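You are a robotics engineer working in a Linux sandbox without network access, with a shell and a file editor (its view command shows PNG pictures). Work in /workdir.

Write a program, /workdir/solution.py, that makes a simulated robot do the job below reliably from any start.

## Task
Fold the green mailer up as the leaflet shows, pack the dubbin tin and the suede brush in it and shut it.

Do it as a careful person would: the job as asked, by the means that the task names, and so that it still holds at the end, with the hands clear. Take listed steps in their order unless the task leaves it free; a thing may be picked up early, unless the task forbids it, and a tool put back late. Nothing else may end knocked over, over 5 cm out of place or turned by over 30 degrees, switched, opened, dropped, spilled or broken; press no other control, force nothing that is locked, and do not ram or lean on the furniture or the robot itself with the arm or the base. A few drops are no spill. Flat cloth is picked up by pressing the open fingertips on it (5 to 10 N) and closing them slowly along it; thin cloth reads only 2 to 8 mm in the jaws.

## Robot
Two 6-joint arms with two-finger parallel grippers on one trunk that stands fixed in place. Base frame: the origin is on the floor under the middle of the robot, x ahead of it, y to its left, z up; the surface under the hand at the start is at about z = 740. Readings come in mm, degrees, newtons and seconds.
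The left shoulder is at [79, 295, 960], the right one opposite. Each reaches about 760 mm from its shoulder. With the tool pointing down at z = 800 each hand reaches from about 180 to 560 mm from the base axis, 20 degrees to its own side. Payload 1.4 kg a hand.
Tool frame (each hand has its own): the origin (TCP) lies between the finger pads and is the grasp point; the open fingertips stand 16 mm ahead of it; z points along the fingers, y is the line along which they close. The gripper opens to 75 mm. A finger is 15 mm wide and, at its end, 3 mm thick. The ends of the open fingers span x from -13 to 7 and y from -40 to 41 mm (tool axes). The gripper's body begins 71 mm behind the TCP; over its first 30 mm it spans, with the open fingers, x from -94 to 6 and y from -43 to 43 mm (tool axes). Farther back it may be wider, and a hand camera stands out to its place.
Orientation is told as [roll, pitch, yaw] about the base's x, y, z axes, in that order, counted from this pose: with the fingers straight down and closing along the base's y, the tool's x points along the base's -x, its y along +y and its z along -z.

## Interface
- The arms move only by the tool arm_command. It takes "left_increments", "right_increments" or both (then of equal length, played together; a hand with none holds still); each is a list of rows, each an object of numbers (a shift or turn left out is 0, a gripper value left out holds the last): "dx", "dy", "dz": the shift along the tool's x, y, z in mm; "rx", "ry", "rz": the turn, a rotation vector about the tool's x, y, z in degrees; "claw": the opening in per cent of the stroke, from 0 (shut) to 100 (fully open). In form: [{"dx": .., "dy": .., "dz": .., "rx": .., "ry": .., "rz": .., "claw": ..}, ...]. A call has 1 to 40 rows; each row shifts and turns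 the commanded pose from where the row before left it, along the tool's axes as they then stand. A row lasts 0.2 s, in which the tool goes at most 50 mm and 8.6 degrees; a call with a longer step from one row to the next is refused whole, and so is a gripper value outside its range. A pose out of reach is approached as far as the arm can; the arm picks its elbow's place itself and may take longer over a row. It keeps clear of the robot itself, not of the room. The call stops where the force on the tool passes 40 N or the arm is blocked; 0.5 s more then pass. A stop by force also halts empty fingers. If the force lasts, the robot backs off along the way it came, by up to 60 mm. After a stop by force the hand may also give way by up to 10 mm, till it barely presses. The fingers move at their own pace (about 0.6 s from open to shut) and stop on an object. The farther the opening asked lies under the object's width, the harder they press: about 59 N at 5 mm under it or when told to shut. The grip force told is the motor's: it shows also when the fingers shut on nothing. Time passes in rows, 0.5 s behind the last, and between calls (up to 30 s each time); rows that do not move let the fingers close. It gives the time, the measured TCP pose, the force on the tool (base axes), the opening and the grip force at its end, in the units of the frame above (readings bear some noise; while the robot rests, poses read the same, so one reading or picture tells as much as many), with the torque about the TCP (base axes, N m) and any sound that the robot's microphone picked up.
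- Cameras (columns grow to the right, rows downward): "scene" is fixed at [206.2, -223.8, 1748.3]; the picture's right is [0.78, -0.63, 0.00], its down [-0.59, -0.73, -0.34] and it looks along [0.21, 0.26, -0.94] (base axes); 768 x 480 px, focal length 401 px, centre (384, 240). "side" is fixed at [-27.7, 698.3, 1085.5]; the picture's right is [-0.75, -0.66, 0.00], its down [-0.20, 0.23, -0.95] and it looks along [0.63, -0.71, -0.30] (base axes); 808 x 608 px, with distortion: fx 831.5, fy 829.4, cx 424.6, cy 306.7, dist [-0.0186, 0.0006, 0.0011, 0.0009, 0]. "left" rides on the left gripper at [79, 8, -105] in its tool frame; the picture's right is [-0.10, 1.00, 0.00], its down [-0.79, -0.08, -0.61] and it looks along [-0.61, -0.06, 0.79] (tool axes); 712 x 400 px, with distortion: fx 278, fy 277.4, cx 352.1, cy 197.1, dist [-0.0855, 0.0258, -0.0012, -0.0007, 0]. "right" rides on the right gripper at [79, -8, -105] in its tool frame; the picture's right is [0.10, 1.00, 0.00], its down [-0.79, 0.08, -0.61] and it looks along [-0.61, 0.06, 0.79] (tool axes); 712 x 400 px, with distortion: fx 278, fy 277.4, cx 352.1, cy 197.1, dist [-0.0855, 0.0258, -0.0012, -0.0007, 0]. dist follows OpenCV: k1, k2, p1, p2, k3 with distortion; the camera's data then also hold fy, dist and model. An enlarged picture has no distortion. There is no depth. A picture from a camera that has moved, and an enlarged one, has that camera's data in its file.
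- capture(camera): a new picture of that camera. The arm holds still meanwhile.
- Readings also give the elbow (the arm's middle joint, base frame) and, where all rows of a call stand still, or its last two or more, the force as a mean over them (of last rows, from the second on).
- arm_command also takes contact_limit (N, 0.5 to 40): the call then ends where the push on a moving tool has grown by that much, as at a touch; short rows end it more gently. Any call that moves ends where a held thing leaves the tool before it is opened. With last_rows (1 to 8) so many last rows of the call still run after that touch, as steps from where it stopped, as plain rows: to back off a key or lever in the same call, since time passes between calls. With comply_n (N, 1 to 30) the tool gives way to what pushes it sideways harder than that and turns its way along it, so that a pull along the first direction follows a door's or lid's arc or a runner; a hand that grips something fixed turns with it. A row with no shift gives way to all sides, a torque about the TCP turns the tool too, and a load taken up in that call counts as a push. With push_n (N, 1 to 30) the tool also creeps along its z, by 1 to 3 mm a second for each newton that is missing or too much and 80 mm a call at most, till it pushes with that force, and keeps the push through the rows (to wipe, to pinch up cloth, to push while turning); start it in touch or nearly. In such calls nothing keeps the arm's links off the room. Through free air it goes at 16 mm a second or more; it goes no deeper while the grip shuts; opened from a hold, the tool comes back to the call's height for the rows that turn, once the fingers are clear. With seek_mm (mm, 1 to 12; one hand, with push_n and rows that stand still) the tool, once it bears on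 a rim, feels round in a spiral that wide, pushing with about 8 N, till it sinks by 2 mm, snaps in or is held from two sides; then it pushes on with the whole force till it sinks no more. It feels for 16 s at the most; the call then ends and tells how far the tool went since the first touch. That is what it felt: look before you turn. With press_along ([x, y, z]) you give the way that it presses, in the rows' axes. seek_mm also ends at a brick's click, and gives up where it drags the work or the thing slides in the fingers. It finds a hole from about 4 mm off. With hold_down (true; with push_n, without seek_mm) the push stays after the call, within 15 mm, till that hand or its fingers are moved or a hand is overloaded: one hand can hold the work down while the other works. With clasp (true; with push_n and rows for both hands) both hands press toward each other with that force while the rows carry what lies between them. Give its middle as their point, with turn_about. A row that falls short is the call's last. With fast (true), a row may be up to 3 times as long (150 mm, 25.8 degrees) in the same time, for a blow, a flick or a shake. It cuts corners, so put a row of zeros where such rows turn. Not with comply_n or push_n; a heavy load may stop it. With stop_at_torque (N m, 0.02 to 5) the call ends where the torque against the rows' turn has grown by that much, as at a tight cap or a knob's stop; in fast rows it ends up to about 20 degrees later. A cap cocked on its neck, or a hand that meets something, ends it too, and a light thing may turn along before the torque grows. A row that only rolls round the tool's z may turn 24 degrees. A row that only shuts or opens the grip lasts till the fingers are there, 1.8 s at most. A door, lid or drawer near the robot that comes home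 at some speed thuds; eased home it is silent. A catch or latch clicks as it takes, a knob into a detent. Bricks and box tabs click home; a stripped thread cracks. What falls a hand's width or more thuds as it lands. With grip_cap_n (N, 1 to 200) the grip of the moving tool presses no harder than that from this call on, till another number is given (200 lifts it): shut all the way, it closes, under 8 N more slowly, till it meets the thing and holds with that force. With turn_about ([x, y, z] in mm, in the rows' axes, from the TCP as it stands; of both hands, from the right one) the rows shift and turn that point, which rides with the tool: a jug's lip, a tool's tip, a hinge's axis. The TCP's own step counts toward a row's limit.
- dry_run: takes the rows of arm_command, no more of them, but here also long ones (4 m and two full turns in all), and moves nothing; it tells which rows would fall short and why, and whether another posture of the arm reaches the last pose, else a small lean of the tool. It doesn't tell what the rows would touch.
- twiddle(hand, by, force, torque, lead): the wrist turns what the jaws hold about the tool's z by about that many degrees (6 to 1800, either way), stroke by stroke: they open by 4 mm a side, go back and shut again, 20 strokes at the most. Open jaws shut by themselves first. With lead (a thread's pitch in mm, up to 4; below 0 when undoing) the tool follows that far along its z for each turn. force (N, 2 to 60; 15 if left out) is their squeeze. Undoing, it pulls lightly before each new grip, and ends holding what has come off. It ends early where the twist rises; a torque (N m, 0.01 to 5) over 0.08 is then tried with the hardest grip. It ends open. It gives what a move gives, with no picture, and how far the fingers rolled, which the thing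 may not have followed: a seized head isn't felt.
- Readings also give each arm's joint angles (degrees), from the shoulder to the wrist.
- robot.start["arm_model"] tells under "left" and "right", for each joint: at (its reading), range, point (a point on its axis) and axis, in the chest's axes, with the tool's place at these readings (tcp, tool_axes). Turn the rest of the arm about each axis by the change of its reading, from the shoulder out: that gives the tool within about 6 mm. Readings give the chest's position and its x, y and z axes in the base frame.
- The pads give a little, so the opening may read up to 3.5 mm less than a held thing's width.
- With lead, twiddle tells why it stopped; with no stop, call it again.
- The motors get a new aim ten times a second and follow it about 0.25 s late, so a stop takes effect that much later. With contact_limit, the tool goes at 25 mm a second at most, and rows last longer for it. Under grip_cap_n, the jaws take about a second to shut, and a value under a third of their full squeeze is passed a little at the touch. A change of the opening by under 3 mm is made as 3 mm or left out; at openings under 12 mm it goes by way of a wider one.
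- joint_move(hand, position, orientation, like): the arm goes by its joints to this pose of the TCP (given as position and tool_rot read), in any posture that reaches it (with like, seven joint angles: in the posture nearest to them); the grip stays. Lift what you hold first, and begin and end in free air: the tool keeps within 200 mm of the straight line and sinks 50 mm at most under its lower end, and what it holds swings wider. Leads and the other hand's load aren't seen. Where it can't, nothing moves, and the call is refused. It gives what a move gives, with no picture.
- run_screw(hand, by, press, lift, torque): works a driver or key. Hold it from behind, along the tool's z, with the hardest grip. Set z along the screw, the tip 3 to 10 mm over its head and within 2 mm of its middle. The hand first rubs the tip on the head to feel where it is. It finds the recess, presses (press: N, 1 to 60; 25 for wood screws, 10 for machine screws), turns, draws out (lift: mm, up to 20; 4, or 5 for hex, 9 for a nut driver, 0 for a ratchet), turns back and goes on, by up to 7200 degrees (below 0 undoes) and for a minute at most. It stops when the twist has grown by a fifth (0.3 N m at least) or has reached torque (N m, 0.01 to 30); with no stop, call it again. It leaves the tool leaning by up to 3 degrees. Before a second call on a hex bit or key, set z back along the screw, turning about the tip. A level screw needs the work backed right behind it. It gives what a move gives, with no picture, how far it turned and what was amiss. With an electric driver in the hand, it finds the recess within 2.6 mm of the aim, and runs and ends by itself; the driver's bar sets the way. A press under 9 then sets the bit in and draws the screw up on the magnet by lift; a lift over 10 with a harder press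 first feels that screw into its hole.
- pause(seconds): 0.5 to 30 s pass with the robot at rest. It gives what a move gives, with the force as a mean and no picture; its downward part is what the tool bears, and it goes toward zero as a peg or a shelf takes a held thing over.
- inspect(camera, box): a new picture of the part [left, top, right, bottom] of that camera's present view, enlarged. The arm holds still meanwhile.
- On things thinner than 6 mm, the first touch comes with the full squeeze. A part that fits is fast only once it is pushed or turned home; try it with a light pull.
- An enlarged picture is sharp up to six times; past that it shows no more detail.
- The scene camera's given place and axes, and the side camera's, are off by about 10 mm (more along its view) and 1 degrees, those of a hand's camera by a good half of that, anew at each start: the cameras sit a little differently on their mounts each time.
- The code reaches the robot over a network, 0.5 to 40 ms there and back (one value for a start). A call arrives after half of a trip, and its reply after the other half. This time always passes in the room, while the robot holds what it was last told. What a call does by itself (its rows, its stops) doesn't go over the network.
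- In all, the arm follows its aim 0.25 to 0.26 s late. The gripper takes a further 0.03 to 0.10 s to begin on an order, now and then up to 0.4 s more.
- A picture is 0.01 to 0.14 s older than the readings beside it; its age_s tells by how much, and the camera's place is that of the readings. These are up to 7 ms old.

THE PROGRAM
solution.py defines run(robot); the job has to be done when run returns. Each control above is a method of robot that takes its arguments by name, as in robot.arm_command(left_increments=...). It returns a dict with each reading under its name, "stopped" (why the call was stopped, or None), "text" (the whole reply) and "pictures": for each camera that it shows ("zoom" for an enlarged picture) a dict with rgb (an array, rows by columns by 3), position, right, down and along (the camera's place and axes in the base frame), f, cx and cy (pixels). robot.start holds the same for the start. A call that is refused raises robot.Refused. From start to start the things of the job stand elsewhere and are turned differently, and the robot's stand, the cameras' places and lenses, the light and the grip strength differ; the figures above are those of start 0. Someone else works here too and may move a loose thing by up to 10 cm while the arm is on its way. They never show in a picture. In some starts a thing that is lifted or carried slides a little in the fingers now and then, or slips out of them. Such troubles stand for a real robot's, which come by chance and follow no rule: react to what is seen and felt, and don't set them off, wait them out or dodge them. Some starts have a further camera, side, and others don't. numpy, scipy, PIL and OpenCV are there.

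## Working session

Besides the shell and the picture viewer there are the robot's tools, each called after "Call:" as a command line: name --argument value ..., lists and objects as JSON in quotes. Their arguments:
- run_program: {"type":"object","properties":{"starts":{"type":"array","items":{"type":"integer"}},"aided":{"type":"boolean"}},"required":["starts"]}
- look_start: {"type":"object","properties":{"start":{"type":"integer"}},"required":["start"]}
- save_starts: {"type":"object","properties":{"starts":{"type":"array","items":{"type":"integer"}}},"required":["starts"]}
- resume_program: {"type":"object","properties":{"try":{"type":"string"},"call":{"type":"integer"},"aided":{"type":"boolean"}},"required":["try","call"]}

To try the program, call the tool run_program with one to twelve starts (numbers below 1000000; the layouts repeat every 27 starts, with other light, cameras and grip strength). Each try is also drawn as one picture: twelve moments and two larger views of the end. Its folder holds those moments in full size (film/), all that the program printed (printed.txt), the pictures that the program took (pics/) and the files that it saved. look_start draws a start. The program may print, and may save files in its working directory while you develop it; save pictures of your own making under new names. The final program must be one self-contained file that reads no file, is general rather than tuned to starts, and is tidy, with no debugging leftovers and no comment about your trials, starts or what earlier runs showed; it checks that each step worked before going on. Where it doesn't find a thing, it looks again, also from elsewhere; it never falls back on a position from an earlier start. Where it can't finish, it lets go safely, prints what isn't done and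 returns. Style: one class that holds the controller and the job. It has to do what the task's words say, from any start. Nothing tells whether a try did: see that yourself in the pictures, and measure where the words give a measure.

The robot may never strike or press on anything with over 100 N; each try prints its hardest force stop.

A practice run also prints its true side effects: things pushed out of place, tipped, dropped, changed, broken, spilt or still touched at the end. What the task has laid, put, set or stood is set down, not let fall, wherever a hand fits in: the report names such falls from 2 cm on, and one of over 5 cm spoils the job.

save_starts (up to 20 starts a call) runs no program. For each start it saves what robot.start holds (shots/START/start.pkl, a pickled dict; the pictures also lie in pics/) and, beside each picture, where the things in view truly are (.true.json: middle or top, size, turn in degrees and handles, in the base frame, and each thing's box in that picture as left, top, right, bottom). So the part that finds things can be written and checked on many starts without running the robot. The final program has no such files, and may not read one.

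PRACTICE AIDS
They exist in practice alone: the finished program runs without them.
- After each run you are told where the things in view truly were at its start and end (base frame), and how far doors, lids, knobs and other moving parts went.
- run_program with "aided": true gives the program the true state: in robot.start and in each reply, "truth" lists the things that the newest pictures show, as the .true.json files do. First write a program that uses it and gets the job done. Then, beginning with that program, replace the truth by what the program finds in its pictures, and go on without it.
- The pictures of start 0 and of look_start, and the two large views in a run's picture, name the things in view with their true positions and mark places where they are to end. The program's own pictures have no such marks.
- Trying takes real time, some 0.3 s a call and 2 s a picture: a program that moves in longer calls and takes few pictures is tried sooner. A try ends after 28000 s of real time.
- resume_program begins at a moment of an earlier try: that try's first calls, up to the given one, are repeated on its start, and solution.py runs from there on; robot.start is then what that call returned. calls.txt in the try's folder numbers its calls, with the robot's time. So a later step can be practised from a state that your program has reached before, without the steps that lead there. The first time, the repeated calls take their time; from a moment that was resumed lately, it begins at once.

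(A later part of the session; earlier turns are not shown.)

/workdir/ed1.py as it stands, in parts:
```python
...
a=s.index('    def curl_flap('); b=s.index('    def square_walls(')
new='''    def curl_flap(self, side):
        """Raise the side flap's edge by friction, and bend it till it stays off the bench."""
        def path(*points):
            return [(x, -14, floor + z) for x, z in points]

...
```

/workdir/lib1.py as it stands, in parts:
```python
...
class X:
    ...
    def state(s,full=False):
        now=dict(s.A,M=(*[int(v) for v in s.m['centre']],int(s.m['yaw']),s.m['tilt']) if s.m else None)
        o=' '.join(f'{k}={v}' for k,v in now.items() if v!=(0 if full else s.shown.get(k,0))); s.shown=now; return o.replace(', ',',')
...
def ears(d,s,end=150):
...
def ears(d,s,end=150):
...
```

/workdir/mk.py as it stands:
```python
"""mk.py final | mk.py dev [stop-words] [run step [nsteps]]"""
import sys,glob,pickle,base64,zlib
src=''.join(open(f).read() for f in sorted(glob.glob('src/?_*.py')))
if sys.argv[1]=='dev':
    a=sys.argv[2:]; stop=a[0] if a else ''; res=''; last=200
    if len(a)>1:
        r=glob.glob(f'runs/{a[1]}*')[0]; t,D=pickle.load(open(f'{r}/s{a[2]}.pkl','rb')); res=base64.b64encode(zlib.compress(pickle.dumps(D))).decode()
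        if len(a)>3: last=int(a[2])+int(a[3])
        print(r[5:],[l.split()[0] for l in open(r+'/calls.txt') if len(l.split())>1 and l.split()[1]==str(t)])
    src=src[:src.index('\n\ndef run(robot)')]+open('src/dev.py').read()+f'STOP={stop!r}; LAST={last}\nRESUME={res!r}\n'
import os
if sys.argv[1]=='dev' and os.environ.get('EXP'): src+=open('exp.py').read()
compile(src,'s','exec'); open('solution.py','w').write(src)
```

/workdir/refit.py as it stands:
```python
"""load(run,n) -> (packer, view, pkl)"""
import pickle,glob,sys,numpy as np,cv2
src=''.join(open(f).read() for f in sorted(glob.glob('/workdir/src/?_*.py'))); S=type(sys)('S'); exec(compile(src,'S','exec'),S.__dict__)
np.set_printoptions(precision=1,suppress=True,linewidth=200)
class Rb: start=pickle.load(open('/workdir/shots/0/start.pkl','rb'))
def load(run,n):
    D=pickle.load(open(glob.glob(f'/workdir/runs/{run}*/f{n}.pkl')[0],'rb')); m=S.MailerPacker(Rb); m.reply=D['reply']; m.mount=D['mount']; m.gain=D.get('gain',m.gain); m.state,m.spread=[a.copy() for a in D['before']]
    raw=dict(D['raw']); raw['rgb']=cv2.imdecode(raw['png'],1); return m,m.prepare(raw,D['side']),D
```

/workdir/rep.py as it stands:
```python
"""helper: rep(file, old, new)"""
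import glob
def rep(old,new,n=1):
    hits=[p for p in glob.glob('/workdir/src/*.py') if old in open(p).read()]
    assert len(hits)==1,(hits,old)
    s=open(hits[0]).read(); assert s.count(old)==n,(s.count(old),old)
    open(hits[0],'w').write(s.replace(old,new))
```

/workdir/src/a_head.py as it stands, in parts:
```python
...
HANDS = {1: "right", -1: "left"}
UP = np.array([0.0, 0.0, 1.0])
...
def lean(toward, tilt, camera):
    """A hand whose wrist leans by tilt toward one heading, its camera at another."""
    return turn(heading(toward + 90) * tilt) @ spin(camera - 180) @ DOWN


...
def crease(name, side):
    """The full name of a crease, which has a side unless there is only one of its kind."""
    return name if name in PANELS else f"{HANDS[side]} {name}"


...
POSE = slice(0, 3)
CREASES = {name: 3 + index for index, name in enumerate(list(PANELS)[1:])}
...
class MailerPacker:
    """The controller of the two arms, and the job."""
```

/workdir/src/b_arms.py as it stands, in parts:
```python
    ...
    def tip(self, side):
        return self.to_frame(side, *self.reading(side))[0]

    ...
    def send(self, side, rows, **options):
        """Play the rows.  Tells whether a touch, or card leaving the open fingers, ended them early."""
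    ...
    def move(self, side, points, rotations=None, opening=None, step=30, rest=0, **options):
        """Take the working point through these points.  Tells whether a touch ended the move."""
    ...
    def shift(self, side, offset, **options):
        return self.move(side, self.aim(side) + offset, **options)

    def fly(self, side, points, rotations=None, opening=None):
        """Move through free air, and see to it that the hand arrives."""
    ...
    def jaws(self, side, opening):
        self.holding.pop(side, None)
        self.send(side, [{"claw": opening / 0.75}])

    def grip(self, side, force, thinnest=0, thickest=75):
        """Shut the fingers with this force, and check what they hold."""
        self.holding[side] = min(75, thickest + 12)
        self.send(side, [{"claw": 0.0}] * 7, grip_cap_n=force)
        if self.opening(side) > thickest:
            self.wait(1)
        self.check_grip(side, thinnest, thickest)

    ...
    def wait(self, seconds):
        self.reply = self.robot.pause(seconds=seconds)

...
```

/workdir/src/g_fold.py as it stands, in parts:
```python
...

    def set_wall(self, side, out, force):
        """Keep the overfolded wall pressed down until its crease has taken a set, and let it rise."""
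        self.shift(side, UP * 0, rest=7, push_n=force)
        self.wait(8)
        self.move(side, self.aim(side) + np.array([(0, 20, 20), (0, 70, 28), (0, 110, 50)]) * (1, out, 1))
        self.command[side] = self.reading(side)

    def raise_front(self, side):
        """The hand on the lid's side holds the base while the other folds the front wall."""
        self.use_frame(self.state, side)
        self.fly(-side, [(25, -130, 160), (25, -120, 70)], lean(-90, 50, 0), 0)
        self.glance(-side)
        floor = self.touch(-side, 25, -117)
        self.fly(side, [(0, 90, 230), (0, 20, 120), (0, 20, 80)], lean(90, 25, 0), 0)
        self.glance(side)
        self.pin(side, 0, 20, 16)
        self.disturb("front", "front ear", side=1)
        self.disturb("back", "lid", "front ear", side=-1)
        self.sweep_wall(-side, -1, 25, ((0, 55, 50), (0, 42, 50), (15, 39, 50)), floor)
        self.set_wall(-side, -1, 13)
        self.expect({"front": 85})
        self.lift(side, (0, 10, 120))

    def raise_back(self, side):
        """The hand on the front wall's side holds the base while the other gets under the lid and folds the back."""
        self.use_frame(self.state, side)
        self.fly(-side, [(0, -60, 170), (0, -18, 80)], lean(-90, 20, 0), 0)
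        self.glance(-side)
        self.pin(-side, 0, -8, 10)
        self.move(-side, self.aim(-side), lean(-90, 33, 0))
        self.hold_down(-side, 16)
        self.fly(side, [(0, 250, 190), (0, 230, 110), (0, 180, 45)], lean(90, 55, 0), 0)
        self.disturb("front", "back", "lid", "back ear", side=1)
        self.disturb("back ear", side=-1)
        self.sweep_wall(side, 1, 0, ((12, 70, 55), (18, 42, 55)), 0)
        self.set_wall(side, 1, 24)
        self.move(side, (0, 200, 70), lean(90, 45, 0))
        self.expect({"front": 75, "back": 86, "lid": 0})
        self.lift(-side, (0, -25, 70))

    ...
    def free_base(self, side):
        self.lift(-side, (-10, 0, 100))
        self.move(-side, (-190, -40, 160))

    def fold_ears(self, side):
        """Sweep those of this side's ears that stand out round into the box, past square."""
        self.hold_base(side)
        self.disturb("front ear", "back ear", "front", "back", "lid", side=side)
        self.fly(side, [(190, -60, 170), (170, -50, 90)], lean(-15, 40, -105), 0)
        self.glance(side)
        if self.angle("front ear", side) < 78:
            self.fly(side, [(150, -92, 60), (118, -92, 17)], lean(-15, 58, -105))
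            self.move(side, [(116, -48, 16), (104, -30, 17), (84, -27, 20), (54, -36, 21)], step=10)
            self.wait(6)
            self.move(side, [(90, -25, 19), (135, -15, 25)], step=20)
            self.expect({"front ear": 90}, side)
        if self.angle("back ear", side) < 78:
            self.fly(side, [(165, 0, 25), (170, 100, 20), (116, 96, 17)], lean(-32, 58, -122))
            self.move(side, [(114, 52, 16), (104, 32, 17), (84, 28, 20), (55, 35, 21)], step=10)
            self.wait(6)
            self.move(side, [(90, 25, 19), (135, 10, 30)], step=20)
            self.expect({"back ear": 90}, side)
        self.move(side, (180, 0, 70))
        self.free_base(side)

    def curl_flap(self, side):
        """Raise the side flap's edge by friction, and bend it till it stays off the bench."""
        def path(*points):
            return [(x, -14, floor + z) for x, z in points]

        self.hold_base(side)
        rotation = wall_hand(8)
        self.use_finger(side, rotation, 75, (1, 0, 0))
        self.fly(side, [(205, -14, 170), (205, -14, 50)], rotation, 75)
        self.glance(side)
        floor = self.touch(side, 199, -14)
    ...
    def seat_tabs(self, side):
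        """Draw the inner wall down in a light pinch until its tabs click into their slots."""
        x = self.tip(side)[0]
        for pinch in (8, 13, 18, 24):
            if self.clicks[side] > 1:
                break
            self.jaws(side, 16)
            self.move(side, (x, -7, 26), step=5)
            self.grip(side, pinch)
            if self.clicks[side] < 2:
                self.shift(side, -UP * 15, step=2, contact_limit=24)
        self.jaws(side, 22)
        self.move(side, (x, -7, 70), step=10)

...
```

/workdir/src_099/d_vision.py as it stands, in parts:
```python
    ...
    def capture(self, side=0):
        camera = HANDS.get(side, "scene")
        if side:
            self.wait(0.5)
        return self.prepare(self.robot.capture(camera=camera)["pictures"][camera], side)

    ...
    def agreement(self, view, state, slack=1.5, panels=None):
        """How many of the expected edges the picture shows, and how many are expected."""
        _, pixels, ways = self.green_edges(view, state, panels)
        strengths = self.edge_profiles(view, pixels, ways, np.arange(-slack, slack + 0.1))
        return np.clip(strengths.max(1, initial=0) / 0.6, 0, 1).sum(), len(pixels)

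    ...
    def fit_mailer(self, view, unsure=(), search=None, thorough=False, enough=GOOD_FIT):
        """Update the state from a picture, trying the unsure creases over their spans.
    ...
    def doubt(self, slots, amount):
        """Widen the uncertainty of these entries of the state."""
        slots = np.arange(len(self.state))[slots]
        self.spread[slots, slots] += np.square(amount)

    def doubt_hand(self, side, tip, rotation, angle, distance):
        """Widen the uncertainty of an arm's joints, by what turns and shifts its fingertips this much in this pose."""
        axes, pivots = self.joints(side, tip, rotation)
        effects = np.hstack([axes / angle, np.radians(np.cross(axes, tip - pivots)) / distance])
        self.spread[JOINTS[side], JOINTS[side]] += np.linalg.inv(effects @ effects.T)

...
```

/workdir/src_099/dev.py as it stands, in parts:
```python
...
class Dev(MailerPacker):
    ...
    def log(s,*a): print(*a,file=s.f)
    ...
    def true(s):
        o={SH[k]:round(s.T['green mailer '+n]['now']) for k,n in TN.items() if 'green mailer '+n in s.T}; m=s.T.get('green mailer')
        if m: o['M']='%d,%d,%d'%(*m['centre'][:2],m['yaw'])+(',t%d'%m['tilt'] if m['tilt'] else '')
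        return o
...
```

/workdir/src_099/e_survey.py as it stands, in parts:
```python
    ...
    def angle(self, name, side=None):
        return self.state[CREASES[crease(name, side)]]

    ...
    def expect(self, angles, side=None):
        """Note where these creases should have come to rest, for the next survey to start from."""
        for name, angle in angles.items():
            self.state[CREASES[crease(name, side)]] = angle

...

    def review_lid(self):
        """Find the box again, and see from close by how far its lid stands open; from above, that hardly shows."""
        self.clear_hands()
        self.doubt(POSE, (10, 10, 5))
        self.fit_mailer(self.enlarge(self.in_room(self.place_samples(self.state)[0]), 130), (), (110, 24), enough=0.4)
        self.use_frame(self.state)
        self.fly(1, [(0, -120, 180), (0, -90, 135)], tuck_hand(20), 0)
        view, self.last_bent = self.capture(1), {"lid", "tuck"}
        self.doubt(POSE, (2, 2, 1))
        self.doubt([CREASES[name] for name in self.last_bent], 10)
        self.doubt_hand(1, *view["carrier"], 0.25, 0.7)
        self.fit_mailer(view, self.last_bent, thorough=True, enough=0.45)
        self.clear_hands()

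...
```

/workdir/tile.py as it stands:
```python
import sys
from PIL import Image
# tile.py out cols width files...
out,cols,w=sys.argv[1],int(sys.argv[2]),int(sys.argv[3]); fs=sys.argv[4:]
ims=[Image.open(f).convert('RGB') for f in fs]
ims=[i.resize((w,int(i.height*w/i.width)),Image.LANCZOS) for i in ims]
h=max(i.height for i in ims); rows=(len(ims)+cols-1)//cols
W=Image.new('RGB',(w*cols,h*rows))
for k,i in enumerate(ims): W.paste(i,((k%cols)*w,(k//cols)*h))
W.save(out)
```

Call:
resume_program --try "102_start112" --call 374 --aided true

```text
start 112: the program ran to its end; ended at 747 s after 27 calls; force stops 0; side effects: none; picture: runs/110_start112/film.png
truly, at the start (base frame, mm): green mailer middle [490.0, 136.0, 741.0], turned 170.0 degrees; dubbin tin middle [405.0, 355.0, 750.0], turned -71.0 degrees; green mailer inside top [489.0, 132.0, 743.0], turned 170.0 degrees; suede brush middle [610.0, -246.0, 752.0], turned 65.0 degrees; boot stud middle [508.0, -500.0, 870.0], turned -90.0 degrees; green mailer right inner wall middle [324.0, 164.0, 741.0], turned to 0.0 degrees (shut 90.0, open 0.0); green mailer right wall top middle [351.0, 160.0, 741.0], turned to 0.0 degrees (shut 90.0, open 0.0); green mailer right outer wall middle [378.0, 155.0, 741.0], turned to -0.0 degrees (shut 90.0, open 0.0); green mailer right front ear middle [396.0, 230.0, 741.0], turned to -0.0 degrees (shut 90.0, open 0.0); green mailer right back ear middle [370.0, 79.0, 741.0], turned to 0.0 degrees (shut 90.0, open 0.0); scrap tray middle [460.0, -365.0, 752.0], turned -90.0 degrees; worn stud middle [552.0, -500.0, 866.0], turned -90.0 degrees; green mailer right lid wing middle [370.0, -2.0, 741.0], turned to 0.0 degrees (shut 90.0, open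 0.0); green mailer front wall middle [503.0, 213.0, 741.0], turned to 0.0 degrees (shut 90.0, open 0.0); green mailer back wall middle [477.0, 59.0, 741.0], turned to -0.0 degrees (shut 90.0, open 0.0); green mailer lid middle [464.0, -16.0, 741.0], turned to -0.0 degrees (shut 90.0, open 0.0)
truly, at the end (base frame, mm): green mailer middle [433.0, 82.0, 741.0], turned -90.0 degrees; dubbin tin middle [405.0, 355.0, 750.0], turned -71.0 degrees; green mailer inside top [437.0, 82.0, 743.0], turned -90.0 degrees; suede brush middle [610.0, -246.0, 752.0], turned 65.0 degrees; boot stud middle [508.0, -500.0, 870.0], turned -90.0 degrees; scrap tray middle [460.0, -365.0, 752.0], turned -90.0 degrees; worn stud middle [552.0, -500.0, 866.0], turned -90.0 degrees; green mailer left inner wall middle [434.0, 250.0, 742.0], turned to -0.0 degrees (shut 90.0, open 0.0); green mailer left lid wing middle [492.0, 176.0, 844.0], turned to -1.0 degrees (shut 90.0, open 0.0); green mailer left wall top middle [434.0, 223.0, 742.0], turned to 0.0 degrees (shut 90.0, open 0.0); green mailer left front ear middle [404.0, 165.0, 764.0], turned to 93.7 degrees (shut 90.0, open 0.0); green mailer left outer wall middle [434.0, 195.0, 742.0], turned to 0.1 degrees (shut 90.0, open 0.0); green mailer left back ear middle [466.0, 171.0, 766.0], turned to 80.6 degrees (shut 90.0, open 0.0); green mailer tuck flap middle [494.0, 82.0, 915.0], turned to 1.2 degrees (shut 90.0, open 0.0); green mailer front wall middle [380.0, 82.0, 766.0], turned to 91.1 degrees (shut 90.0, open 0.0); green mailer lid middle [492.0, 82.0, 842.0], turned to 2.0 degrees (shut 90.0, open 0.0)
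truly, parts that move: green mailer right inner wall turns from 90 (shut) to 0 (open) degrees: 0 at the start, 0 to 29.7 on the way, 14.5 at the end; green mailer right wall top turns from 90 (shut) to 0 (open) degrees: 0 at the start, 0 to 86.8 on the way, 49.4 at the end; green mailer right outer wall turns from 90 (shut) to 0 (open) degrees: -0 at the start, -0 to 90.7 on the way, 50.4 at the end; green mailer right front ear turns from 90 (shut) to 0 (open) degrees: -0 at the start, -58 to 158.7 on the way, 93 at the end; green mailer right back ear turns from 90 (shut) to 0 (open) degrees: 0 at the start, -27.9 to 143.3 on the way, 83.9 at the end; green mailer right lid wing turns from 90 (shut) to 0 (open) degrees: 0 at the start, -5.9 to 0.2 on the way, -1.3 at the end; green mailer front wall turns from 90 (shut) to 0 (open) degrees: 0 at the start, 0 to 154.3 on the way, 91.1 at the end; green mailer back wall turns from 90 (shut) to 0 (open) degrees: -0 at the start, -0.6 to 146.4 on the way, 86.2 at the end
```

```bash
cd /workdir && R=$(ls -dt runs/* | head -1); grep -v 'retire\|clear_hands' $R/log.txt | sed 's/ *$//; s/ |$//' | cut -c1-150 | tail -50
```

```text
#13 t701.9 [F=92 lid=-11 lfe=94 lbe=81 M=441,67,-90] -> roll the right wall in
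  [707] l hold_base.grip (42 106 212) e(-2 1 -1) F(0 0 1) o60 | F=92 B=82 lid=-11 lfe=94 lbe=81 lw=-1 rbe=84 ri=15 M=441,67,-90
  fit44 left q0.81/129 dM(-5 4 0.5) [ 0.7  1.7 -2.2  4.4  1.3 -2.7] OFF rbe:77/84 rsum:59/15  0.4s
  [712] l hold_base.grip (9 88 136) e(1 0 -3) F(1 -1 0) o60 | rt=47
  [713] l hold_base.grip (12 35 130) e(-1 6 4) F(-1 3 0) o60 | B=88 lid=-10 rfe=93 M=413,67,-91
  [714] l hold_base.grip (7 48 141) e(3 -3 -2) F(1 -2 0) o60 | B=85
  [714] l hold_base.grip (11 39 134) e(0 2 2) F(-2 3 1) o60 | B=87
  [718] l hold_base.grip (11 40 136) e(1 1 1) F(0 -1 0) o2 | F=91 B=92 lid=4 tk=1 rbe=88 rw=-5 M=443,65,-90,t2
  [719] l hold_base.bear (-11 38 133) e(-4 -7 -4) F(-1 -2 2) o2 | B=93 lid=5 rw=-6 M=441,65,-90,t1
  [722] r fly (150 -18 120) e(0 3 0) F(0 0 0) o48 H2 | ro=49 M=440,65,-89,t1
  fit45 right q0.74/182 dM(-5 2 0.1) [ 0.5  0.8 -0.1  0.1 -0.8 -2.2] OFF B:82/93 lid:-11/5 rbe:77/88  0.4s
  [726] r fly (187 -7 37) e(-2 0 1) F(1 -1 2) o48 H2
  [729] r press (119 -9 37) e(-1 2 1) F(2 -2 2) o48 H4 | B=90 lid=8 ro=69 rt=58 rw=-1 M=438,69,-89,t1
  [730] r press (88 -8 38) e(-1 1 0) F(4 -2 2) o48 H4 | B=91 lid=7 rbe=89 ro=87 rt=56 ri=16
  [731] r press (88 -3 37) e(6 -4 -6) F(6 -6 6) o44 H4 | rt=70 ri=20 M=439,70,-89
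  [732] r press (90 7 39) e(0 0 0) F(9 -7 13) o39 H7 | B=88 lid=11 rbe=88 ro=74 rt=86 ri=23 M=446,79,-86   SHORT row 2 (row 2: the arm would meet the 
  [733] r press (88 8 39) e(0 0 0) F(7 -6 11) o36 H6 | rt=87 ri=24   SHORT row 1 (row 1: the arm would meet the other arm; short by 7.0 mm and 3.0 deg
!! roll the right wall in: the right hand fell short
  wait 1
 fit46 scene q0.93/313 dM(-5 3 0.5)  OFF rbe:76/84  2.8s
#14 t746.7 [F=91 B=86 lid=2 lfe=94 lbe=81 rfe=93 rbe=84 ro=50 rt=49 ri=14 M=433,82,-90] -> turn the box to face the robot
END t747 calls 27 wall 75
```

```bash
cd /workdir && cat > exp.py <<'EOF'
def seat_tabs(self, side):
    x = self.tip(side)[0]; G=lambda:(self.reply[HANDS[side]+'_grip_force'], self.opening(side), self.true().get('rt'), self.true().get('ri'))
    print('grip', *G())
    self.jaws(side, 16)
    self.move(side, (x, -7, 30), step=5)
    for cap in (200, 45):
      for opening in (10, 9.6, 9.3, 9, 8.6, 8.2):
        self.jaws(side, 16)
        self.send(side, [{"claw": opening / 0.75}], grip_cap_n=cap); a=G(); self.wait(1)
        print('grip', cap, opening, *a, '|', *G(), self.reply.get('stopped'))
    for opening in (9.5, 9.5, 9.5, 9.5):
        if self.clicks[side] > 1:
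            break
        self.jaws(side, 16)
        self.move(side, (x, -7, 36), step=5)
        self.jaws(side, opening)
        print('grip', opening, *G())
        if self.clicks[side] < 2:
            self.move(side, (x, -7, 4), step=2, contact_limit=30)
        print('grip', *G())
    self.jaws(side, 22)
    self.move(side, (x, -7, 70), step=10)
MailerPacker.seat_tabs=seat_tabs
EOF
EXP=1 python3 mk.py dev '' 102_start112 13 1
```

```text
102_start112 ['373', '374']
```

Call:
resume_program --try "102_start112" --call 374 --aided true

```text
start 112: the program ran to its end; ended at 801 s after 70 calls; force stops 0; side effects: none; picture: runs/111_start112/film.png
truly, at the start (base frame, mm): green mailer middle [490.0, 136.0, 741.0], turned 170.0 degrees; dubbin tin middle [405.0, 355.0, 750.0], turned -71.0 degrees; green mailer inside top [489.0, 132.0, 743.0], turned 170.0 degrees; suede brush middle [610.0, -246.0, 752.0], turned 65.0 degrees; boot stud middle [508.0, -500.0, 870.0], turned -90.0 degrees; green mailer right inner wall middle [324.0, 164.0, 741.0], turned to 0.0 degrees (shut 90.0, open 0.0); green mailer right wall top middle [351.0, 160.0, 741.0], turned to 0.0 degrees (shut 90.0, open 0.0); green mailer right outer wall middle [378.0, 155.0, 741.0], turned to -0.0 degrees (shut 90.0, open 0.0); green mailer right front ear middle [396.0, 230.0, 741.0], turned to -0.0 degrees (shut 90.0, open 0.0); green mailer right back ear middle [370.0, 79.0, 741.0], turned to 0.0 degrees (shut 90.0, open 0.0); scrap tray middle [460.0, -365.0, 752.0], turned -90.0 degrees; worn stud middle [552.0, -500.0, 866.0], turned -90.0 degrees; green mailer right lid wing middle [370.0, -2.0, 741.0], turned to 0.0 degrees (shut 90.0, open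 0.0); green mailer front wall middle [503.0, 213.0, 741.0], turned to 0.0 degrees (shut 90.0, open 0.0); green mailer back wall middle [477.0, 59.0, 741.0], turned to -0.0 degrees (shut 90.0, open 0.0); green mailer lid middle [464.0, -16.0, 741.0], turned to -0.0 degrees (shut 90.0, open 0.0)
truly, at the end (base frame, mm): green mailer middle [439.0, 69.0, 741.0], turned -90.0 degrees; dubbin tin middle [405.0, 355.0, 750.0], turned -71.0 degrees; green mailer inside top [443.0, 69.0, 743.0], turned -90.0 degrees; suede brush middle [610.0, -246.0, 752.0], turned 65.0 degrees; boot stud middle [508.0, -500.0, 870.0], turned -90.0 degrees; scrap tray middle [460.0, -365.0, 752.0], turned -90.0 degrees; worn stud middle [552.0, -500.0, 866.0], turned -90.0 degrees; green mailer left inner wall middle [440.0, 237.0, 742.0], turned to -0.0 degrees (shut 90.0, open 0.0); green mailer left wall top middle [440.0, 210.0, 742.0], turned to 0.0 degrees (shut 90.0, open 0.0); green mailer left lid wing middle [507.0, 163.0, 842.0], turned to -1.0 degrees (shut 90.0, open 0.0); green mailer left front ear middle [409.0, 153.0, 764.0], turned to 93.8 degrees (shut 90.0, open 0.0); green mailer left outer wall middle [440.0, 182.0, 742.0], turned to 0.3 degrees (shut 90.0, open 0.0); green mailer left back ear middle [471.0, 158.0, 765.0], turned to 80.6 degrees (shut 90.0, open 0.0); green mailer front wall middle [386.0, 69.0, 766.0], turned to 90.6 degrees (shut 90.0, open 0.0); green mailer tuck flap middle [523.0, 69.0, 912.0], turned to 0.2 degrees (shut 90.0, open 0.0); green mailer lid middle [506.0, 69.0, 841.0], turned to -11.3 degrees (shut 90.0, open 0.0)
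truly, parts that move: green mailer right inner wall turns from 90 (shut) to 0 (open) degrees: 0 at the start, 0 to 111.5 on the way, 99.6 at the end; green mailer right wall top turns from 90 (shut) to 0 (open) degrees: 0 at the start, 0 to 90.7 on the way, 79.4 at the end; green mailer right outer wall turns from 90 (shut) to 0 (open) degrees: -0 at the start, -0 to 90.6 on the way, 89.5 at the end; green mailer right front ear turns from 90 (shut) to 0 (open) degrees: -0 at the start, -0 to 93.2 on the way, 89.5 at the end; green mailer right back ear turns from 90 (shut) to 0 (open) degrees: 0 at the start, 0 to 91.2 on the way, 89.4 at the end; green mailer right lid wing turns from 90 (shut) to 0 (open) degrees: 0 at the start, 0 to 0.2 on the way, 0.2 at the end; green mailer front wall turns from 90 (shut) to 0 (open) degrees: 0 at the start, 0 to 91.5 on the way, 90.6 at the end; green mailer back wall turns from 90 (shut) to 0 (open) degrees: -0 at the start, -0 to 87.9 on the way, 87.9 at the end
```

```bash
cd /workdir && R=$(ls -dt runs/* | head -1); grep '^!!\|^#\|seat_tabs (\|click' $R/log.txt | sed 's/ *$//; s/ |$//' | cut -c1-150 | tail -50
```

```text
#13 t701.9 [F=92 lid=-11 lfe=94 lbe=81 M=441,67,-90] -> roll the right wall in
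!! grip 41.8 8.6 70 111
  [734] r seat_tabs (82 -5 26) e(2 -2 4) F(-1 1 -3) o16 H16 | rt=71 ri=96
  [736] r seat_tabs (84 -6 27) e(1 -1 3) F(1 0 -3) o9 H15 | F=91 rfe=90 rbe=90 ro=90 rt=69 ri=110 M=441,68,-90
!! grip 200 10 2.1 9.4 69 110 | 2.5 9.4 69 110 None
  [740] r seat_tabs (84 -6 28) e(0 -1 2) F(-1 2 0) o9 H16 | rfe=90 rbe=90 ro=90 ri=110
!! grip 200 9.6 3.9 9.2 69 110 | 4.2 9.2 69 110 None
  [743] r seat_tabs (84 -6 29) e(0 -1 1) F(-2 1 1) o13 H15 | rfe=90 ro=90 rt=68 ri=106
!! grip 200 9.3 3.7 12.6 68 106 | 16.3 8.8 69 111 None
  [747] r seat_tabs (85 -5 29) e(-1 -2 1) F(2 -1 0) o9 H15 | rfe=90 rbe=90 ro=90 ri=112
!! grip 200 9 17.0 9.0 68 112 | 1.6 12.8 68 105 None
  [750] r seat_tabs (84 -6 29) e(0 -1 1) F(2 -1 -1) o9 H17 | rfe=90 rbe=90 ro=90 rt=69 ri=111
!! grip 200 8.6 16.0 8.8 69 111 | 16.0 8.8 69 111 None
  [754] r seat_tabs (84 -6 30) e(0 -1 0) F(-1 2 2) o8 H16 | rfe=90 rbe=90 ro=90 rt=69 ri=111
!! grip 200 8.2 51.4 8.4 69 111 | 51.7 8.4 69 111 None
  [758] r seat_tabs (83 -5 30) e(0 0 0) F(0 0 0) o13 H15 | ro=89 rt=68 ri=103 stopped in row 1 (right hand): the held
!! grip 45 10 1.5 12.8 68 103 | 4.6 10.5 69 107 None
  [762] r seat_tabs (84 -5 31) e(0 0 -1) F(1 0 2) o11 H14 | rfe=90 rbe=90 ro=90 ri=104
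!! grip 45 9.6 10.8 10.7 69 104 | 9.4 10.5 69 106 None
  [766] r seat_tabs (84 -5 31) e(-1 0 -1) F(2 -3 -1) o9 H15 | B=83 rfe=90 rbe=90 ro=90 rt=69 ri=111
!! grip 45 9.3 13.6 9.0 69 111 | 2.2 13.2 68 102 None
  [770] r seat_tabs (84 -4 32) e(0 0 0) F(1 -2 1) o9 H15 | rfe=90 rbe=90 ro=90 rt=69 ri=110 stopped in row 1 (right hand): the held
!! grip 45 9 6.9 9.2 69 110 | 6.8 9.2 69 110 None
  [774] r seat_tabs (83 -4 32) e(1 0 0) F(0 1 4) o10 H14 | rfe=92 rbe=91 ro=91 rt=69 ri=106
!! grip 45 8.6 19.6 10.1 69 106 | 13.1 9.0 69 111 None
  [777] r seat_tabs (84 -4 33) e(0 0 -1) F(3 -2 0) o9 H17 | rfe=90 rbe=90 ro=90 rt=69 ri=111
!! grip 45 8.2 14.1 9.0 69 111 | 13.8 9.0 69 111 None
  [780] r seat_tabs (82 -5 35) e(3 -2 1) F(-3 2 1) o16 H16
!! grip 9.5 12.5 10.5 69 104
  [785] r seat_tabs (85 -1 17) e(0 0 0) F(1 -2 4) o9 H15 | B=88 rt=80 ri=101 stopped in row 15 (right hand): the held click, click
!! grip 6.6 9.4 80 101
  [789] r seat_tabs (84 -8 66) e(0 1 4) F(0 0 -2) o22 H14
#14 t801.2 [F=91 B=88 lid=-11 lfe=94 lbe=81 rfe=90 rbe=89 ro=90 rt=79 ri=100 M=439,69,-90] -> curl the left flap
```

```bash
cd /workdir && python3 - <<'EOF'
from rep import rep
rep('''        """Draw the inner wall down in a light pinch until its tabs click into their slots."""
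        x = self.tip(side)[0]
        for pinch in (8, 13, 18, 24):
            if self.clicks[side] > 1:
                break
            self.jaws(side, 16)
            self.move(side, (x, -7, 26), step=5)
            self.grip(side, pinch)
            if self.clicks[side] < 2:
                self.shift(side, -UP * 15, step=2, contact_limit=24)
''','''        """Stroke the inner wall down until its tabs click into their slots, in jaws too wide to clamp the ears."""
        x = self.tip(side)[0]
        for opening in (9.5, 9.5, 9, 9.8, 9.3):
            if self.clicks[side] > 1:
                break
            self.jaws(side, 16)
            self.move(side, (x, -7, 36), step=5)
            self.jaws(side, opening)
            if self.clicks[side] < 2:
                self.move(side, (x, -7, 6), step=2, contact_limit=30)
''')
EOF
python3 mk.py dev '' 102_start125 20 1
```

```text
102_start125 ['482', '483']
```

Call:
resume_program --try "102_start125" --call 483 --aided true

```text
start 125: the program ran to its end; ended at 948 s after 40 calls; force stops 0; side effects: none; picture: runs/112_start125/film.png
truly, at the start (base frame, mm): green mailer middle [461.0, 112.0, 741.0], turned -84.0 degrees; dubbin tin middle [424.0, 363.0, 750.0], turned 48.0 degrees; green mailer inside top [465.0, 112.0, 743.0], turned -84.0 degrees; suede brush middle [735.0, -163.0, 752.0], turned 153.0 degrees; boot stud middle [558.0, -550.0, 870.0], turned -90.0 degrees; scrap tray middle [510.0, -415.0, 752.0], turned -90.0 degrees; worn stud middle [602.0, -550.0, 866.0], turned -90.0 degrees; green mailer left inner wall middle [444.0, 279.0, 741.0], turned to 0.0 degrees (shut 90.0, open 0.0); green mailer left wall top middle [447.0, 252.0, 741.0], turned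 to 0.0 degrees (shut 90.0, open 0.0); green mailer left front ear middle [374.0, 212.0, 741.0], turned to -0.0 degrees (shut 90.0, open 0.0); green mailer left outer wall middle [450.0, 225.0, 741.0], turned to -0.0 degrees (shut 90.0, open 0.0)
truly, at the end (base frame, mm): green mailer middle [460.0, 20.0, 741.0], turned -88.0 degrees; dubbin tin middle [583.0, 390.0, 750.0], turned 56.0 degrees; green mailer inside top [464.0, 20.0, 743.0], turned -88.0 degrees; suede brush middle [642.0, -257.0, 752.0], turned 153.0 degrees; scrap tray middle [510.0, -415.0, 752.0], turned -90.0 degrees; boot stud middle [558.0, -550.0, 870.0], turned -90.0 degrees; worn stud middle [602.0, -550.0, 866.0], turned -90.0 degrees; green mailer left inner wall middle [453.0, 188.0, 742.0], turned to 0.0 degrees (shut 90.0, open 0.0); green mailer left wall top middle [454.0, 161.0, 742.0], turned to -0.0 degrees (shut 90.0, open 0.0); green mailer left lid wing middle [519.0, 117.0, 843.0], turned to 0.0 degrees (shut 90.0, open 0.0); green mailer left front ear middle [427.0, 103.0, 764.0], turned to 92.3 degrees (shut 90.0, open 0.0); green mailer left outer wall middle [455.0, 133.0, 742.0], turned to 0.4 degrees (shut 90.0, open 0.0); green mailer left back ear middle [507.0, 130.0, 765.0], turned to 6.2 degrees (shut 90.0, open 0.0); green mailer right wall top middle [463.0, -65.0, 791.0], turned to 78.8 degrees (shut 90.0, open 0.0); green mailer right front ear middle [433.0, -66.0, 764.0], turned to 89.5 degrees (shut 90.0, open 0.0); green mailer right lid wing middle [526.0, -72.0, 843.0], turned to 1.4 degrees (shut 90.0, open 0.0)
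truly, parts that move: green mailer left inner wall turns from 90 (shut) to 0 (open) degrees: 0 at the start, 0 to 0 on the way, 0 at the end; green mailer left wall top turns from 90 (shut) to 0 (open) degrees: 0 at the start, 0 to 0 on the way, -0 at the end; green mailer left front ear turns from 90 (shut) to 0 (open) degrees: -0 at the start, -62.5 to 157.6 on the way, 92.3 at the end; green mailer left outer wall turns from 90 (shut) to 0 (open) degrees: -0 at the start, -0.1 to 3 on the way, 0.4 at the end; green mailer right inner wall turns from 90 (shut) to 0 (open) degrees: 0 at the start, 0 to 111.6 on the way, 100.2 at the end; green mailer left back ear turns from 90 (shut) to 0 (open) degrees: 0 at the start, -26.4 to 6.2 on the way, 6.2 at the end; green mailer front wall turns from 90 (shut) to 0 (open) degrees: 0 at the start, 0 to 155.7 on the way, 91.2 at the end; green mailer left lid wing turns from 90 (shut) to 0 (open) degrees: 0 at the start, 0 to 0 on the way, 0 at the end
```

```bash
cd /workdir && R=$(ls -dt runs/* | head -1); grep '^!!\|^#\|seat_tabs\|click' $R/log.txt | sed 's/ *$//; s/ |$//' | cut -c1-150 | tail -50
```

```text
#20 t881.5 [lfe=92 lbe=6 ro=50 rt=43 ri=24 M=460,19,-88] -> roll the right wall in
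  [918] r seat_tabs.jaws (81 -3 14) e(4 -4 -2) F(0 0 0) o16 H16 | rbe=89 ro=89 ri=103
  [920] r seat_tabs (80 -7 32) e(2 0 4) F(0 2 -3) o16 H16 | rfe=89 rt=68 ri=99
  [921] r seat_tabs.jaws (82 -8 33) e(0 1 3) F(-1 5 -3) o9 H14 | F=91 rfe=90 rbe=90 ro=90 ri=112 M=460,19,-88
  [926] r seat_tabs (83 -8 9) e(-1 1 -3) F(-1 -1 9) o9 H14 | rt=69 ri=111 rw=1 M=460,20,-88
  [926] r seat_tabs.jaws (82 -7 8) e(1 0 -2) F(0 -1 2) o16 H16 | rbe=89 ro=89 ri=104
  [928] r seat_tabs (81 -9 30) e(1 2 6) F(-1 1 -4) o16 H15 | rfe=89 rt=66 ri=100
  [929] r seat_tabs.jaws (83 -10 31) e(-1 3 5) F(1 1 -4) o9 H16 | rfe=90 rbe=90 ro=90 rt=69 ri=111
  [933] r seat_tabs (84 -5 10) e(-1 -2 -4) F(0 -2 9) o10 H16 | B=88 rt=80 ri=100  click, click
  [934] r seat_tabs.jaws (84 -7 6) e(-2 0 0) F(0 1 2) o21 H15 | rbe=89 rt=79
  [936] r seat_tabs (84 -7 67) e(-1 0 3) F(-1 1 -2) o21 H14
#21 t948.3 [F=91 B=88 lid=-6 tk=-3 lfe=92 lbe=6 rfe=90 rbe=89 ro=90 rt=79 ri=100 M=460,20,-88] -> curl the left flap
```

```bash
cd /workdir && cat > eartest.py <<'EOF'
import glob,re,sys,numpy as np,refit
S=refit.S
for f in sorted(glob.glob(f'runs/{sys.argv[1]}_start*/log.txt')):
    run=f.split('/')[1]; goal=''; out=[]; done=True
    for l in open(f):
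        if l[0]=='#': goal=l.split('-> ')[1].strip(); done=False
        m=re.match(r'  fit(\d+) (left|right)',l)
        if m and not done and ('ears' in goal or 'square' in goal) and m[2] in goal:
            done=True; P,v,D=refit.load(run+'/../'+run if 0 else run,m[1]); side=D['side']; w=m[2]
            if abs(P.angle('outer',side))>10: continue
            ears={f'{w} front ear',f'{w} back ear'}; P.bent=set(ears)|{'front','back','lid'}
            P.state=D['after'].copy()
            for e in ears: P.state[S.CREASES[e]]=90
            P.doubt([S.CREASES[e] for e in P.bent],10)
            q=P.fit_mailer(v,ears,thorough=True,enough=.45)
            t=[D['T'].get('green mailer '+e,{}).get('now',999) for e in sorted(ears)]; g=[P.angle(e) for e in sorted(ears)]
            bad=any((a<70)!=(b<70) for a,b in zip(t,g))
            out.append(('**' if bad else '')+f"{w[0]}{m[1]}:"+','.join(f'{a:.0f}/{b:.0f}' for a,b in zip(g,t)))
    print(run,' '.join(out),flush=True)
EOF
sed -i "s#{run}\*/f{n}#{run}/f{n}#" refit.py; (python3 eartest.py 098 > e1.txt &  python3 eartest.py 102 > e2.txt; wait); cat e1.txt e2.txt
```

```text
098_start33 **r33:90/-10,90/-12 **l37:90/-10,-10/-12 r43:82/81,97/95
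098_start37 **r30:90/-13,90/-12 **l34:90/-13,90/-12 r40:81/81,94/93
098_start41 **r31:90/-6,90/-12 **l34:90/-6,-9/-12 r40:78/79,92/93 r44:80/79,92/93
098_start45 **r24:90/-12,90/-14 **l27:90/-12,-13/-14 r33:84/83,91/91
098_start47 **r33:90/-12,90/-12 **l36:90/-12,90/-12 r42:84/83,92/92
098_start51 **r32:90/-12,90/-12 **l35:90/-12,-11/-12 r41:83/83,94/94
098_start53 **r25:90/-12,90/-10 **l28:90/-12,11/-11 r34:84/83,90/90
098_start56 **r33:90/-10,90/-10 **l36:90/-10,88/-10 r42:85/84,90/91
098_start57 **r29:90/-13,90/-10 **l32:90/-13,90/-13 r38:79/77,98/98
098_start58 **r22:90/-10,90/-11 **l25:90/-10,-9/-10 r31:89/88,92/91
098_start63 **r29:90/-14,90/-13 **l32:90/-14,-11/-13 r38:84/82,93/94
098_start67 **r23:90/-9,90/-8 **l26:90/-9,-7/-8 r35:86/85,88/88
102_start112 **r24:90/-12,90/-26 **l27:90/-12,90/-24 r33:85/84,93/93 r36:85/84,93/93
102_start113 **r31:90/-11,90/-29 **r36:90/-11,5/3 **l39:90/-11,-32/-34 **l45:90/-11,90/-71 **l49:85/84,90/-71 **l53:85/84,90/-71 **l57:85/84,90/-71 **l61:85/84,90/-71 **l65:85/84,90/-71
102_start114 **r33:90/-12,90/-26 **l37:90/-12,-28/-31 **l44:90/-12,27/23 r52:78/78,96/95
102_start125 **r32:90/-11,90/-25 **l35:90/-11,-29/-32 **l39:90/6,90/44 r47:81/79,89/89 r51:81/79,91/89
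102_start126 **r26:90/-12,90/-35
102_start128 **r34:90/-10,90/-32 **r38:90/-10,3/-1 **l42:90/-10,-38/-40 **l49:90/-10,90/-72 **l57:87/86,90/-72 **r61:91/-10,91/92 **l65:87/86,90/-72 **l76:87/86,90/-72 **l84:87/86,90/-72 **l92:88/86,90/-72
102_start133 **r33:90/-11,-0/-30 **l36:90/-11,-33/-36 **l42:90/20,96/95 r48:72/71,98/98
102_start134 **r26:90/-11,90/-28 **l30:90/-11,-31/-33 **l36:90/9,50/43 r45:79/78,91/90
102_start135 **r30:90/-27,-30/-32 **l37:90/-27,90/-28 **r49:90/-27,90/-69 **r53:90/-9,90/-69 **r57:86/85,90/-69
102_start41 **r27:90/-10,90/-36 **r31:90/-10,5/2 **l34:90/-10,1/-30 **l41:90/3,46/41
102_start51 **r34:90/-12,90/-29 **l38:90/-12,90/-33 **l45:90/-12,90/-68 **l49:90/-12,90/-68 **l53:91/90,90/-68 **l57:91/90,90/-68 **l61:91/90,90/-68 **l65:91/90,90/-68
102_start67 **r26:90/-12,90/-22 **l29:90/-12,-24/-26 r35:81/80,91/91
```

```bash
cd /workdir && python3 tile.py /tmp/t.jpg 2 712 runs/098_start33/o33.jpg runs/098_start33/o43.jpg runs/102_start114/o44.jpg runs/102_start51/o53.jpg && python3 -c "
import cv2; cv2.imwrite('/tmp/t.png',cv2.imread('/tmp/t.jpg'))"
```

```text
(no output)
```

View /tmp/t.png

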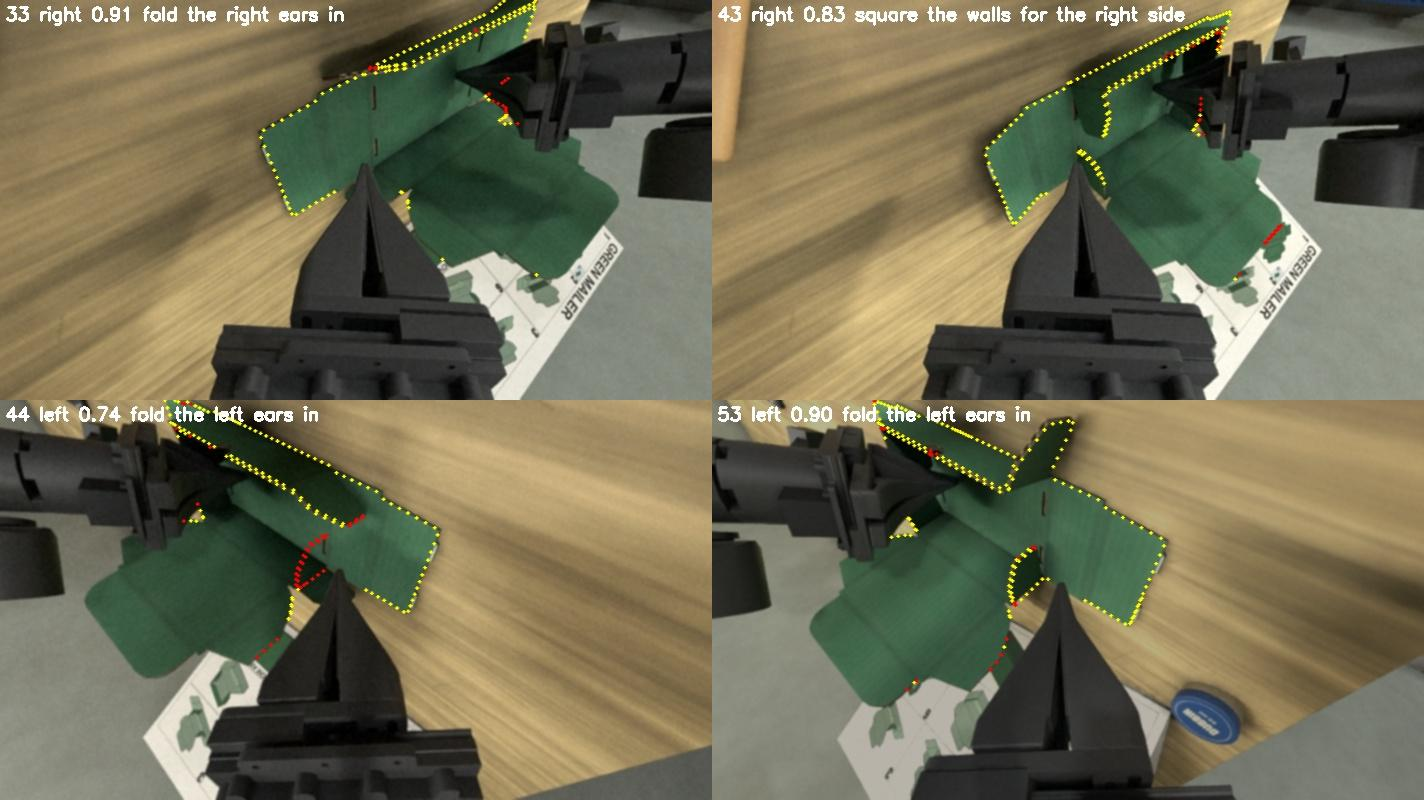

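```bash
cd /workdir && cat > eartest.py <<'EOF'
import glob,re,sys,numpy as np,refit
S=refit.S
for f in sorted(glob.glob(f'runs/{sys.argv[1]}_start*/log.txt')):
    run=f.split('/')[1]; goal=''; out=[]; done=True
    for l in open(f):
        if l[0]=='#': goal=l.split('-> ')[1].strip(); done=False
        m=re.match(r'  fit(\d+) (left|right)',l)
        if m and not done and ('ears' in goal or 'square' in goal) and m[2] in goal:
            done=True; P,v,D=refit.load(run,m[1]); side=D['side']; w=m[2]
            if abs(P.angle('outer',side))>10: continue
            ears=sorted({f'{w} front ear',f'{w} back ear'}); P.bent=set(ears)|{'front','back','lid'}
            P.state=D['after'].copy()
            for e in ears: P.state[S.CREASES[e]]=90
            P.doubt([S.CREASES[e] for e in P.bent],10)
            q=P.fit_mailer(v,set(ears),thorough=True,enough=.45)
            t=[D['T'].get('green mailer '+e,{}).get('now',999) for e in ears]; g=[P.agreement(v,P.state,1.5,[e]) for e in ears]
            out.append(f"{w[0]}{m[1]}:"+','.join(f"{a[0]:.0f}/{a[1]}{'in' if b>70 else 'o'}"+('' if P.angle(e)>70 else '!') for a,b,e in zip(g,t,ears)))
    print(run[4:],' '.join(out),flush=True)
EOF
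(python3 eartest.py 098 > e1.txt &  python3 eartest.py 102 > e2.txt; wait); cat e1.txt e2.txt
```

```text
start33 r33:0/21o,0/14o l37:1/21o,17/25o! r43:14/15in,12/14in
start37 r30:0/21o,0/14o l34:0/21o,0/14o r40:21/24in,14/14in
start41 r31:0/23o,0/14o l34:0/21o,19/26o! r40:26/29in,14/14in r44:22/27in,12/14in
start45 r24:0/22o,0/14o l27:1/21o,21/24o! r33:20/21in,13/14in
start47 r33:0/21o,0/14o l36:0/21o,0/14o r42:22/24in,13/14in
start51 r32:0/21o,0/14o l35:0/21o,23/25o! r41:23/25in,14/14in
start53 r25:0/25o,0/14o l28:0/24o,3/20o! r34:18/20in,14/14in
start56 r33:0/21o,0/14o l36:0/21o,0/14o r42:23/25in,14/14in
start57 r29:0/21o,0/14o l32:0/23o,0/14o r38:18/23in,11/14in
start58 r22:0/24o,0/14o l25:0/22o,21/24o! r31:21/25in,14/14in
start63 r29:0/25o,0/14o l32:1/23o,19/24o! r38:20/22in,13/14in
start67 r23:0/21o,0/14o l26:0/21o,24/28o! r35:19/23in,14/14in
start112 r24:0/24o,0/14o l27:0/22o,0/14o r33:15/17in,13/14in r36:16/18in,6/13in
start113 r31:0/26o,0/14o r36:0/26o,20/21o! l39:0/21o,16/19o! l45:0/22o,0/14o l49:24/26in,0/14o l53:23/26in,0/14o l57:22/25in,0/14o l61:23/25in,0/14o l65:22/26in,0/14o
start114 r33:0/26o,0/14o l37:0/21o,17/21o! l44:1/21o,15/20o! r52:20/27in,13/14in
start125 r32:0/21o,0/14o l35:0/21o,18/20o! l39:0/21o,1/14o r47:16/17in,12/14in r51:18/20in,6/13in
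start126 r26:0/21o,0/14o
start128 r34:0/21o,0/14o r38:0/21o,21/22o! l42:0/21o,18/21o! l49:0/21o,0/14o l57:23/27in,0/14o r61:0/21o,10/14in l65:22/26in,0/14o l76:22/26in,0/14o l84:23/26in,0/14o l92:20/23in,0/14o
start133 r33:0/26o,8/26o! l36:0/22o,17/19o! l42:1/24o,13/14in r48:21/26in,14/14in
start134 r26:0/21o,0/14o l30:0/24o,17/20o! l36:1/26o,13/14o! r45:25/29in,14/14in
start135 r30:0/21o,23/26o! l37:1/21o,0/14o r49:0/21o,0/14o r53:0/21o,0/14o r57:22/24in,0/14o
start41 r27:0/21o,0/14o r31:0/23o,21/22o! l34:0/22o,6/26o! l41:0/21o,13/14o!
start51 r34:0/24o,0/14o l38:0/22o,0/14o l45:1/21o,0/14o l49:1/22o,0/14o l53:19/22in,0/14o l57:19/22in,0/14o l61:19/22in,0/14o l65:19/21in,0/14o
start67 r26:0/26o,0/14o l29:0/21o,18/21o! r35:20/24in,13/14in
```

```bash
cd /workdir && python3 - <<'EOF'
from rep import rep
rep('''        self.move(side, (180, 0, 70))
        self.free_base(side)
''','''        self.move(side, (180, 0, 70))
        self.check_ears(side)
        self.free_base(side)

    def check_ears(self, side):
        """An ear that is folded in shows its cut edge to the hand's camera; the scene camera may not see it at all."""
        self.fly(side, (170, -55, 95), lean(-15, 40, -105))
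        view = self.examine(side, self.unsure)
        for name in ("front ear", "back ear"):
            shown, expected = self.agreement(view, self.state, 2, [crease(name, side)])
            if shown < expected / 5:
                self.expect({name: 0}, side)
''')
rep('''    def review_lid(self):''','''    def examine(self, side, names):
        """See from where this hand now is how these creases stand."""
        view = self.capture(side)
        self.doubt(POSE, (2, 2, 1))
        self.doubt([CREASES[name] for name in names], 10)
        self.doubt_hand(side, *view["carrier"], 0.25, 0.7)
        self.fit_mailer(view, names, thorough=True, enough=0.45)
        return view

    def review_lid(self):''')
rep('''        view, self.last_bent = self.capture(1), {"lid", "tuck"}
        self.doubt(POSE, (2, 2, 1))
        self.doubt([CREASES[name] for name in self.last_bent], 10)
        self.doubt_hand(1, *view["carrier"], 0.25, 0.7)
        self.fit_mailer(view, self.last_bent, thorough=True, enough=0.45)
''','''        self.last_bent = {"lid", "tuck"}
        self.examine(1, self.last_bent)
''')
rep('''    def set_wall(self, side, out, force):''','''    def set_wall(self, side, out, force, seconds):''')
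rep('''        self.shift(side, UP * 0, rest=7, push_n=force)
        self.wait(8)''','''        self.shift(side, UP * 0, rest=7, push_n=force)
        self.wait(seconds)''')
rep('self.set_wall(-side, -1, 13)','self.set_wall(-side, -1, 13, 8)')
rep('self.set_wall(side, 1, 24)','self.set_wall(side, 1, 24, 16)')
EOF
cat > eartest.py <<'EOF'
import glob,re,sys,numpy as np,refit
S=refit.S
for f in sorted(glob.glob(f'runs/{sys.argv[1]}_start*/log.txt')):
    run=f.split('/')[1]; goal=''; out=[]; done=True
    for l in open(f):
        if l[0]=='#': goal=l.split('-> ')[1].strip(); done=False
        m=re.match(r'  fit(\d+) (left|right)',l)
        if m and not done and ('ears' in goal and len(out)>1 or 'square' in goal or 'left ears' in goal) and m[2] in goal:
            done=True; P,v,D=refit.load(run,m[1]); side=D['side']; w=m[2]
            if abs(P.angle('outer',side))>10: continue
            ears=sorted({f'{w} front ear',f'{w} back ear'}); P.bent=set(ears)|{'front','back','lid'}
            P.state=D['after'].copy(); P.state[:2]+=(3,-3)
            for e in ears: P.state[S.CREASES[e]]=90
            P.expect({'front':70,'back':87}); P.capture=lambda s:v
            P.examine(side,set(P.bent))
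            T=lambda e:D['T'].get('green mailer '+e,{}).get('now',999); g=[P.agreement(v,P.state,2,[e]) for e in ears]
            out.append(f"{w[0]}{m[1]}:"+','.join(('**' if (a[0]>=a[1]/5 and P.angle(e)>70)!=(T(e)>70) else '')+f"{a[0]:.0f}/{a[1]}{'in' if T(e)>70 else 'o'}" for a,e in zip(g,ears))+f"[{P.angle('front')-T('front wall'):.0f} {P.angle('back')-T('back wall'):.0f}]")
    print(run[4:],' '.join(out[:4]),flush=True)
EOF
(python3 eartest.py 098 > e1.txt &  python3 eartest.py 102 > e2.txt; wait); cat e1.txt e2.txt
```

```text
Still running in the background as job /tmp/bash_jobs.1000/a7c8ee2002df (pid 25040).
```

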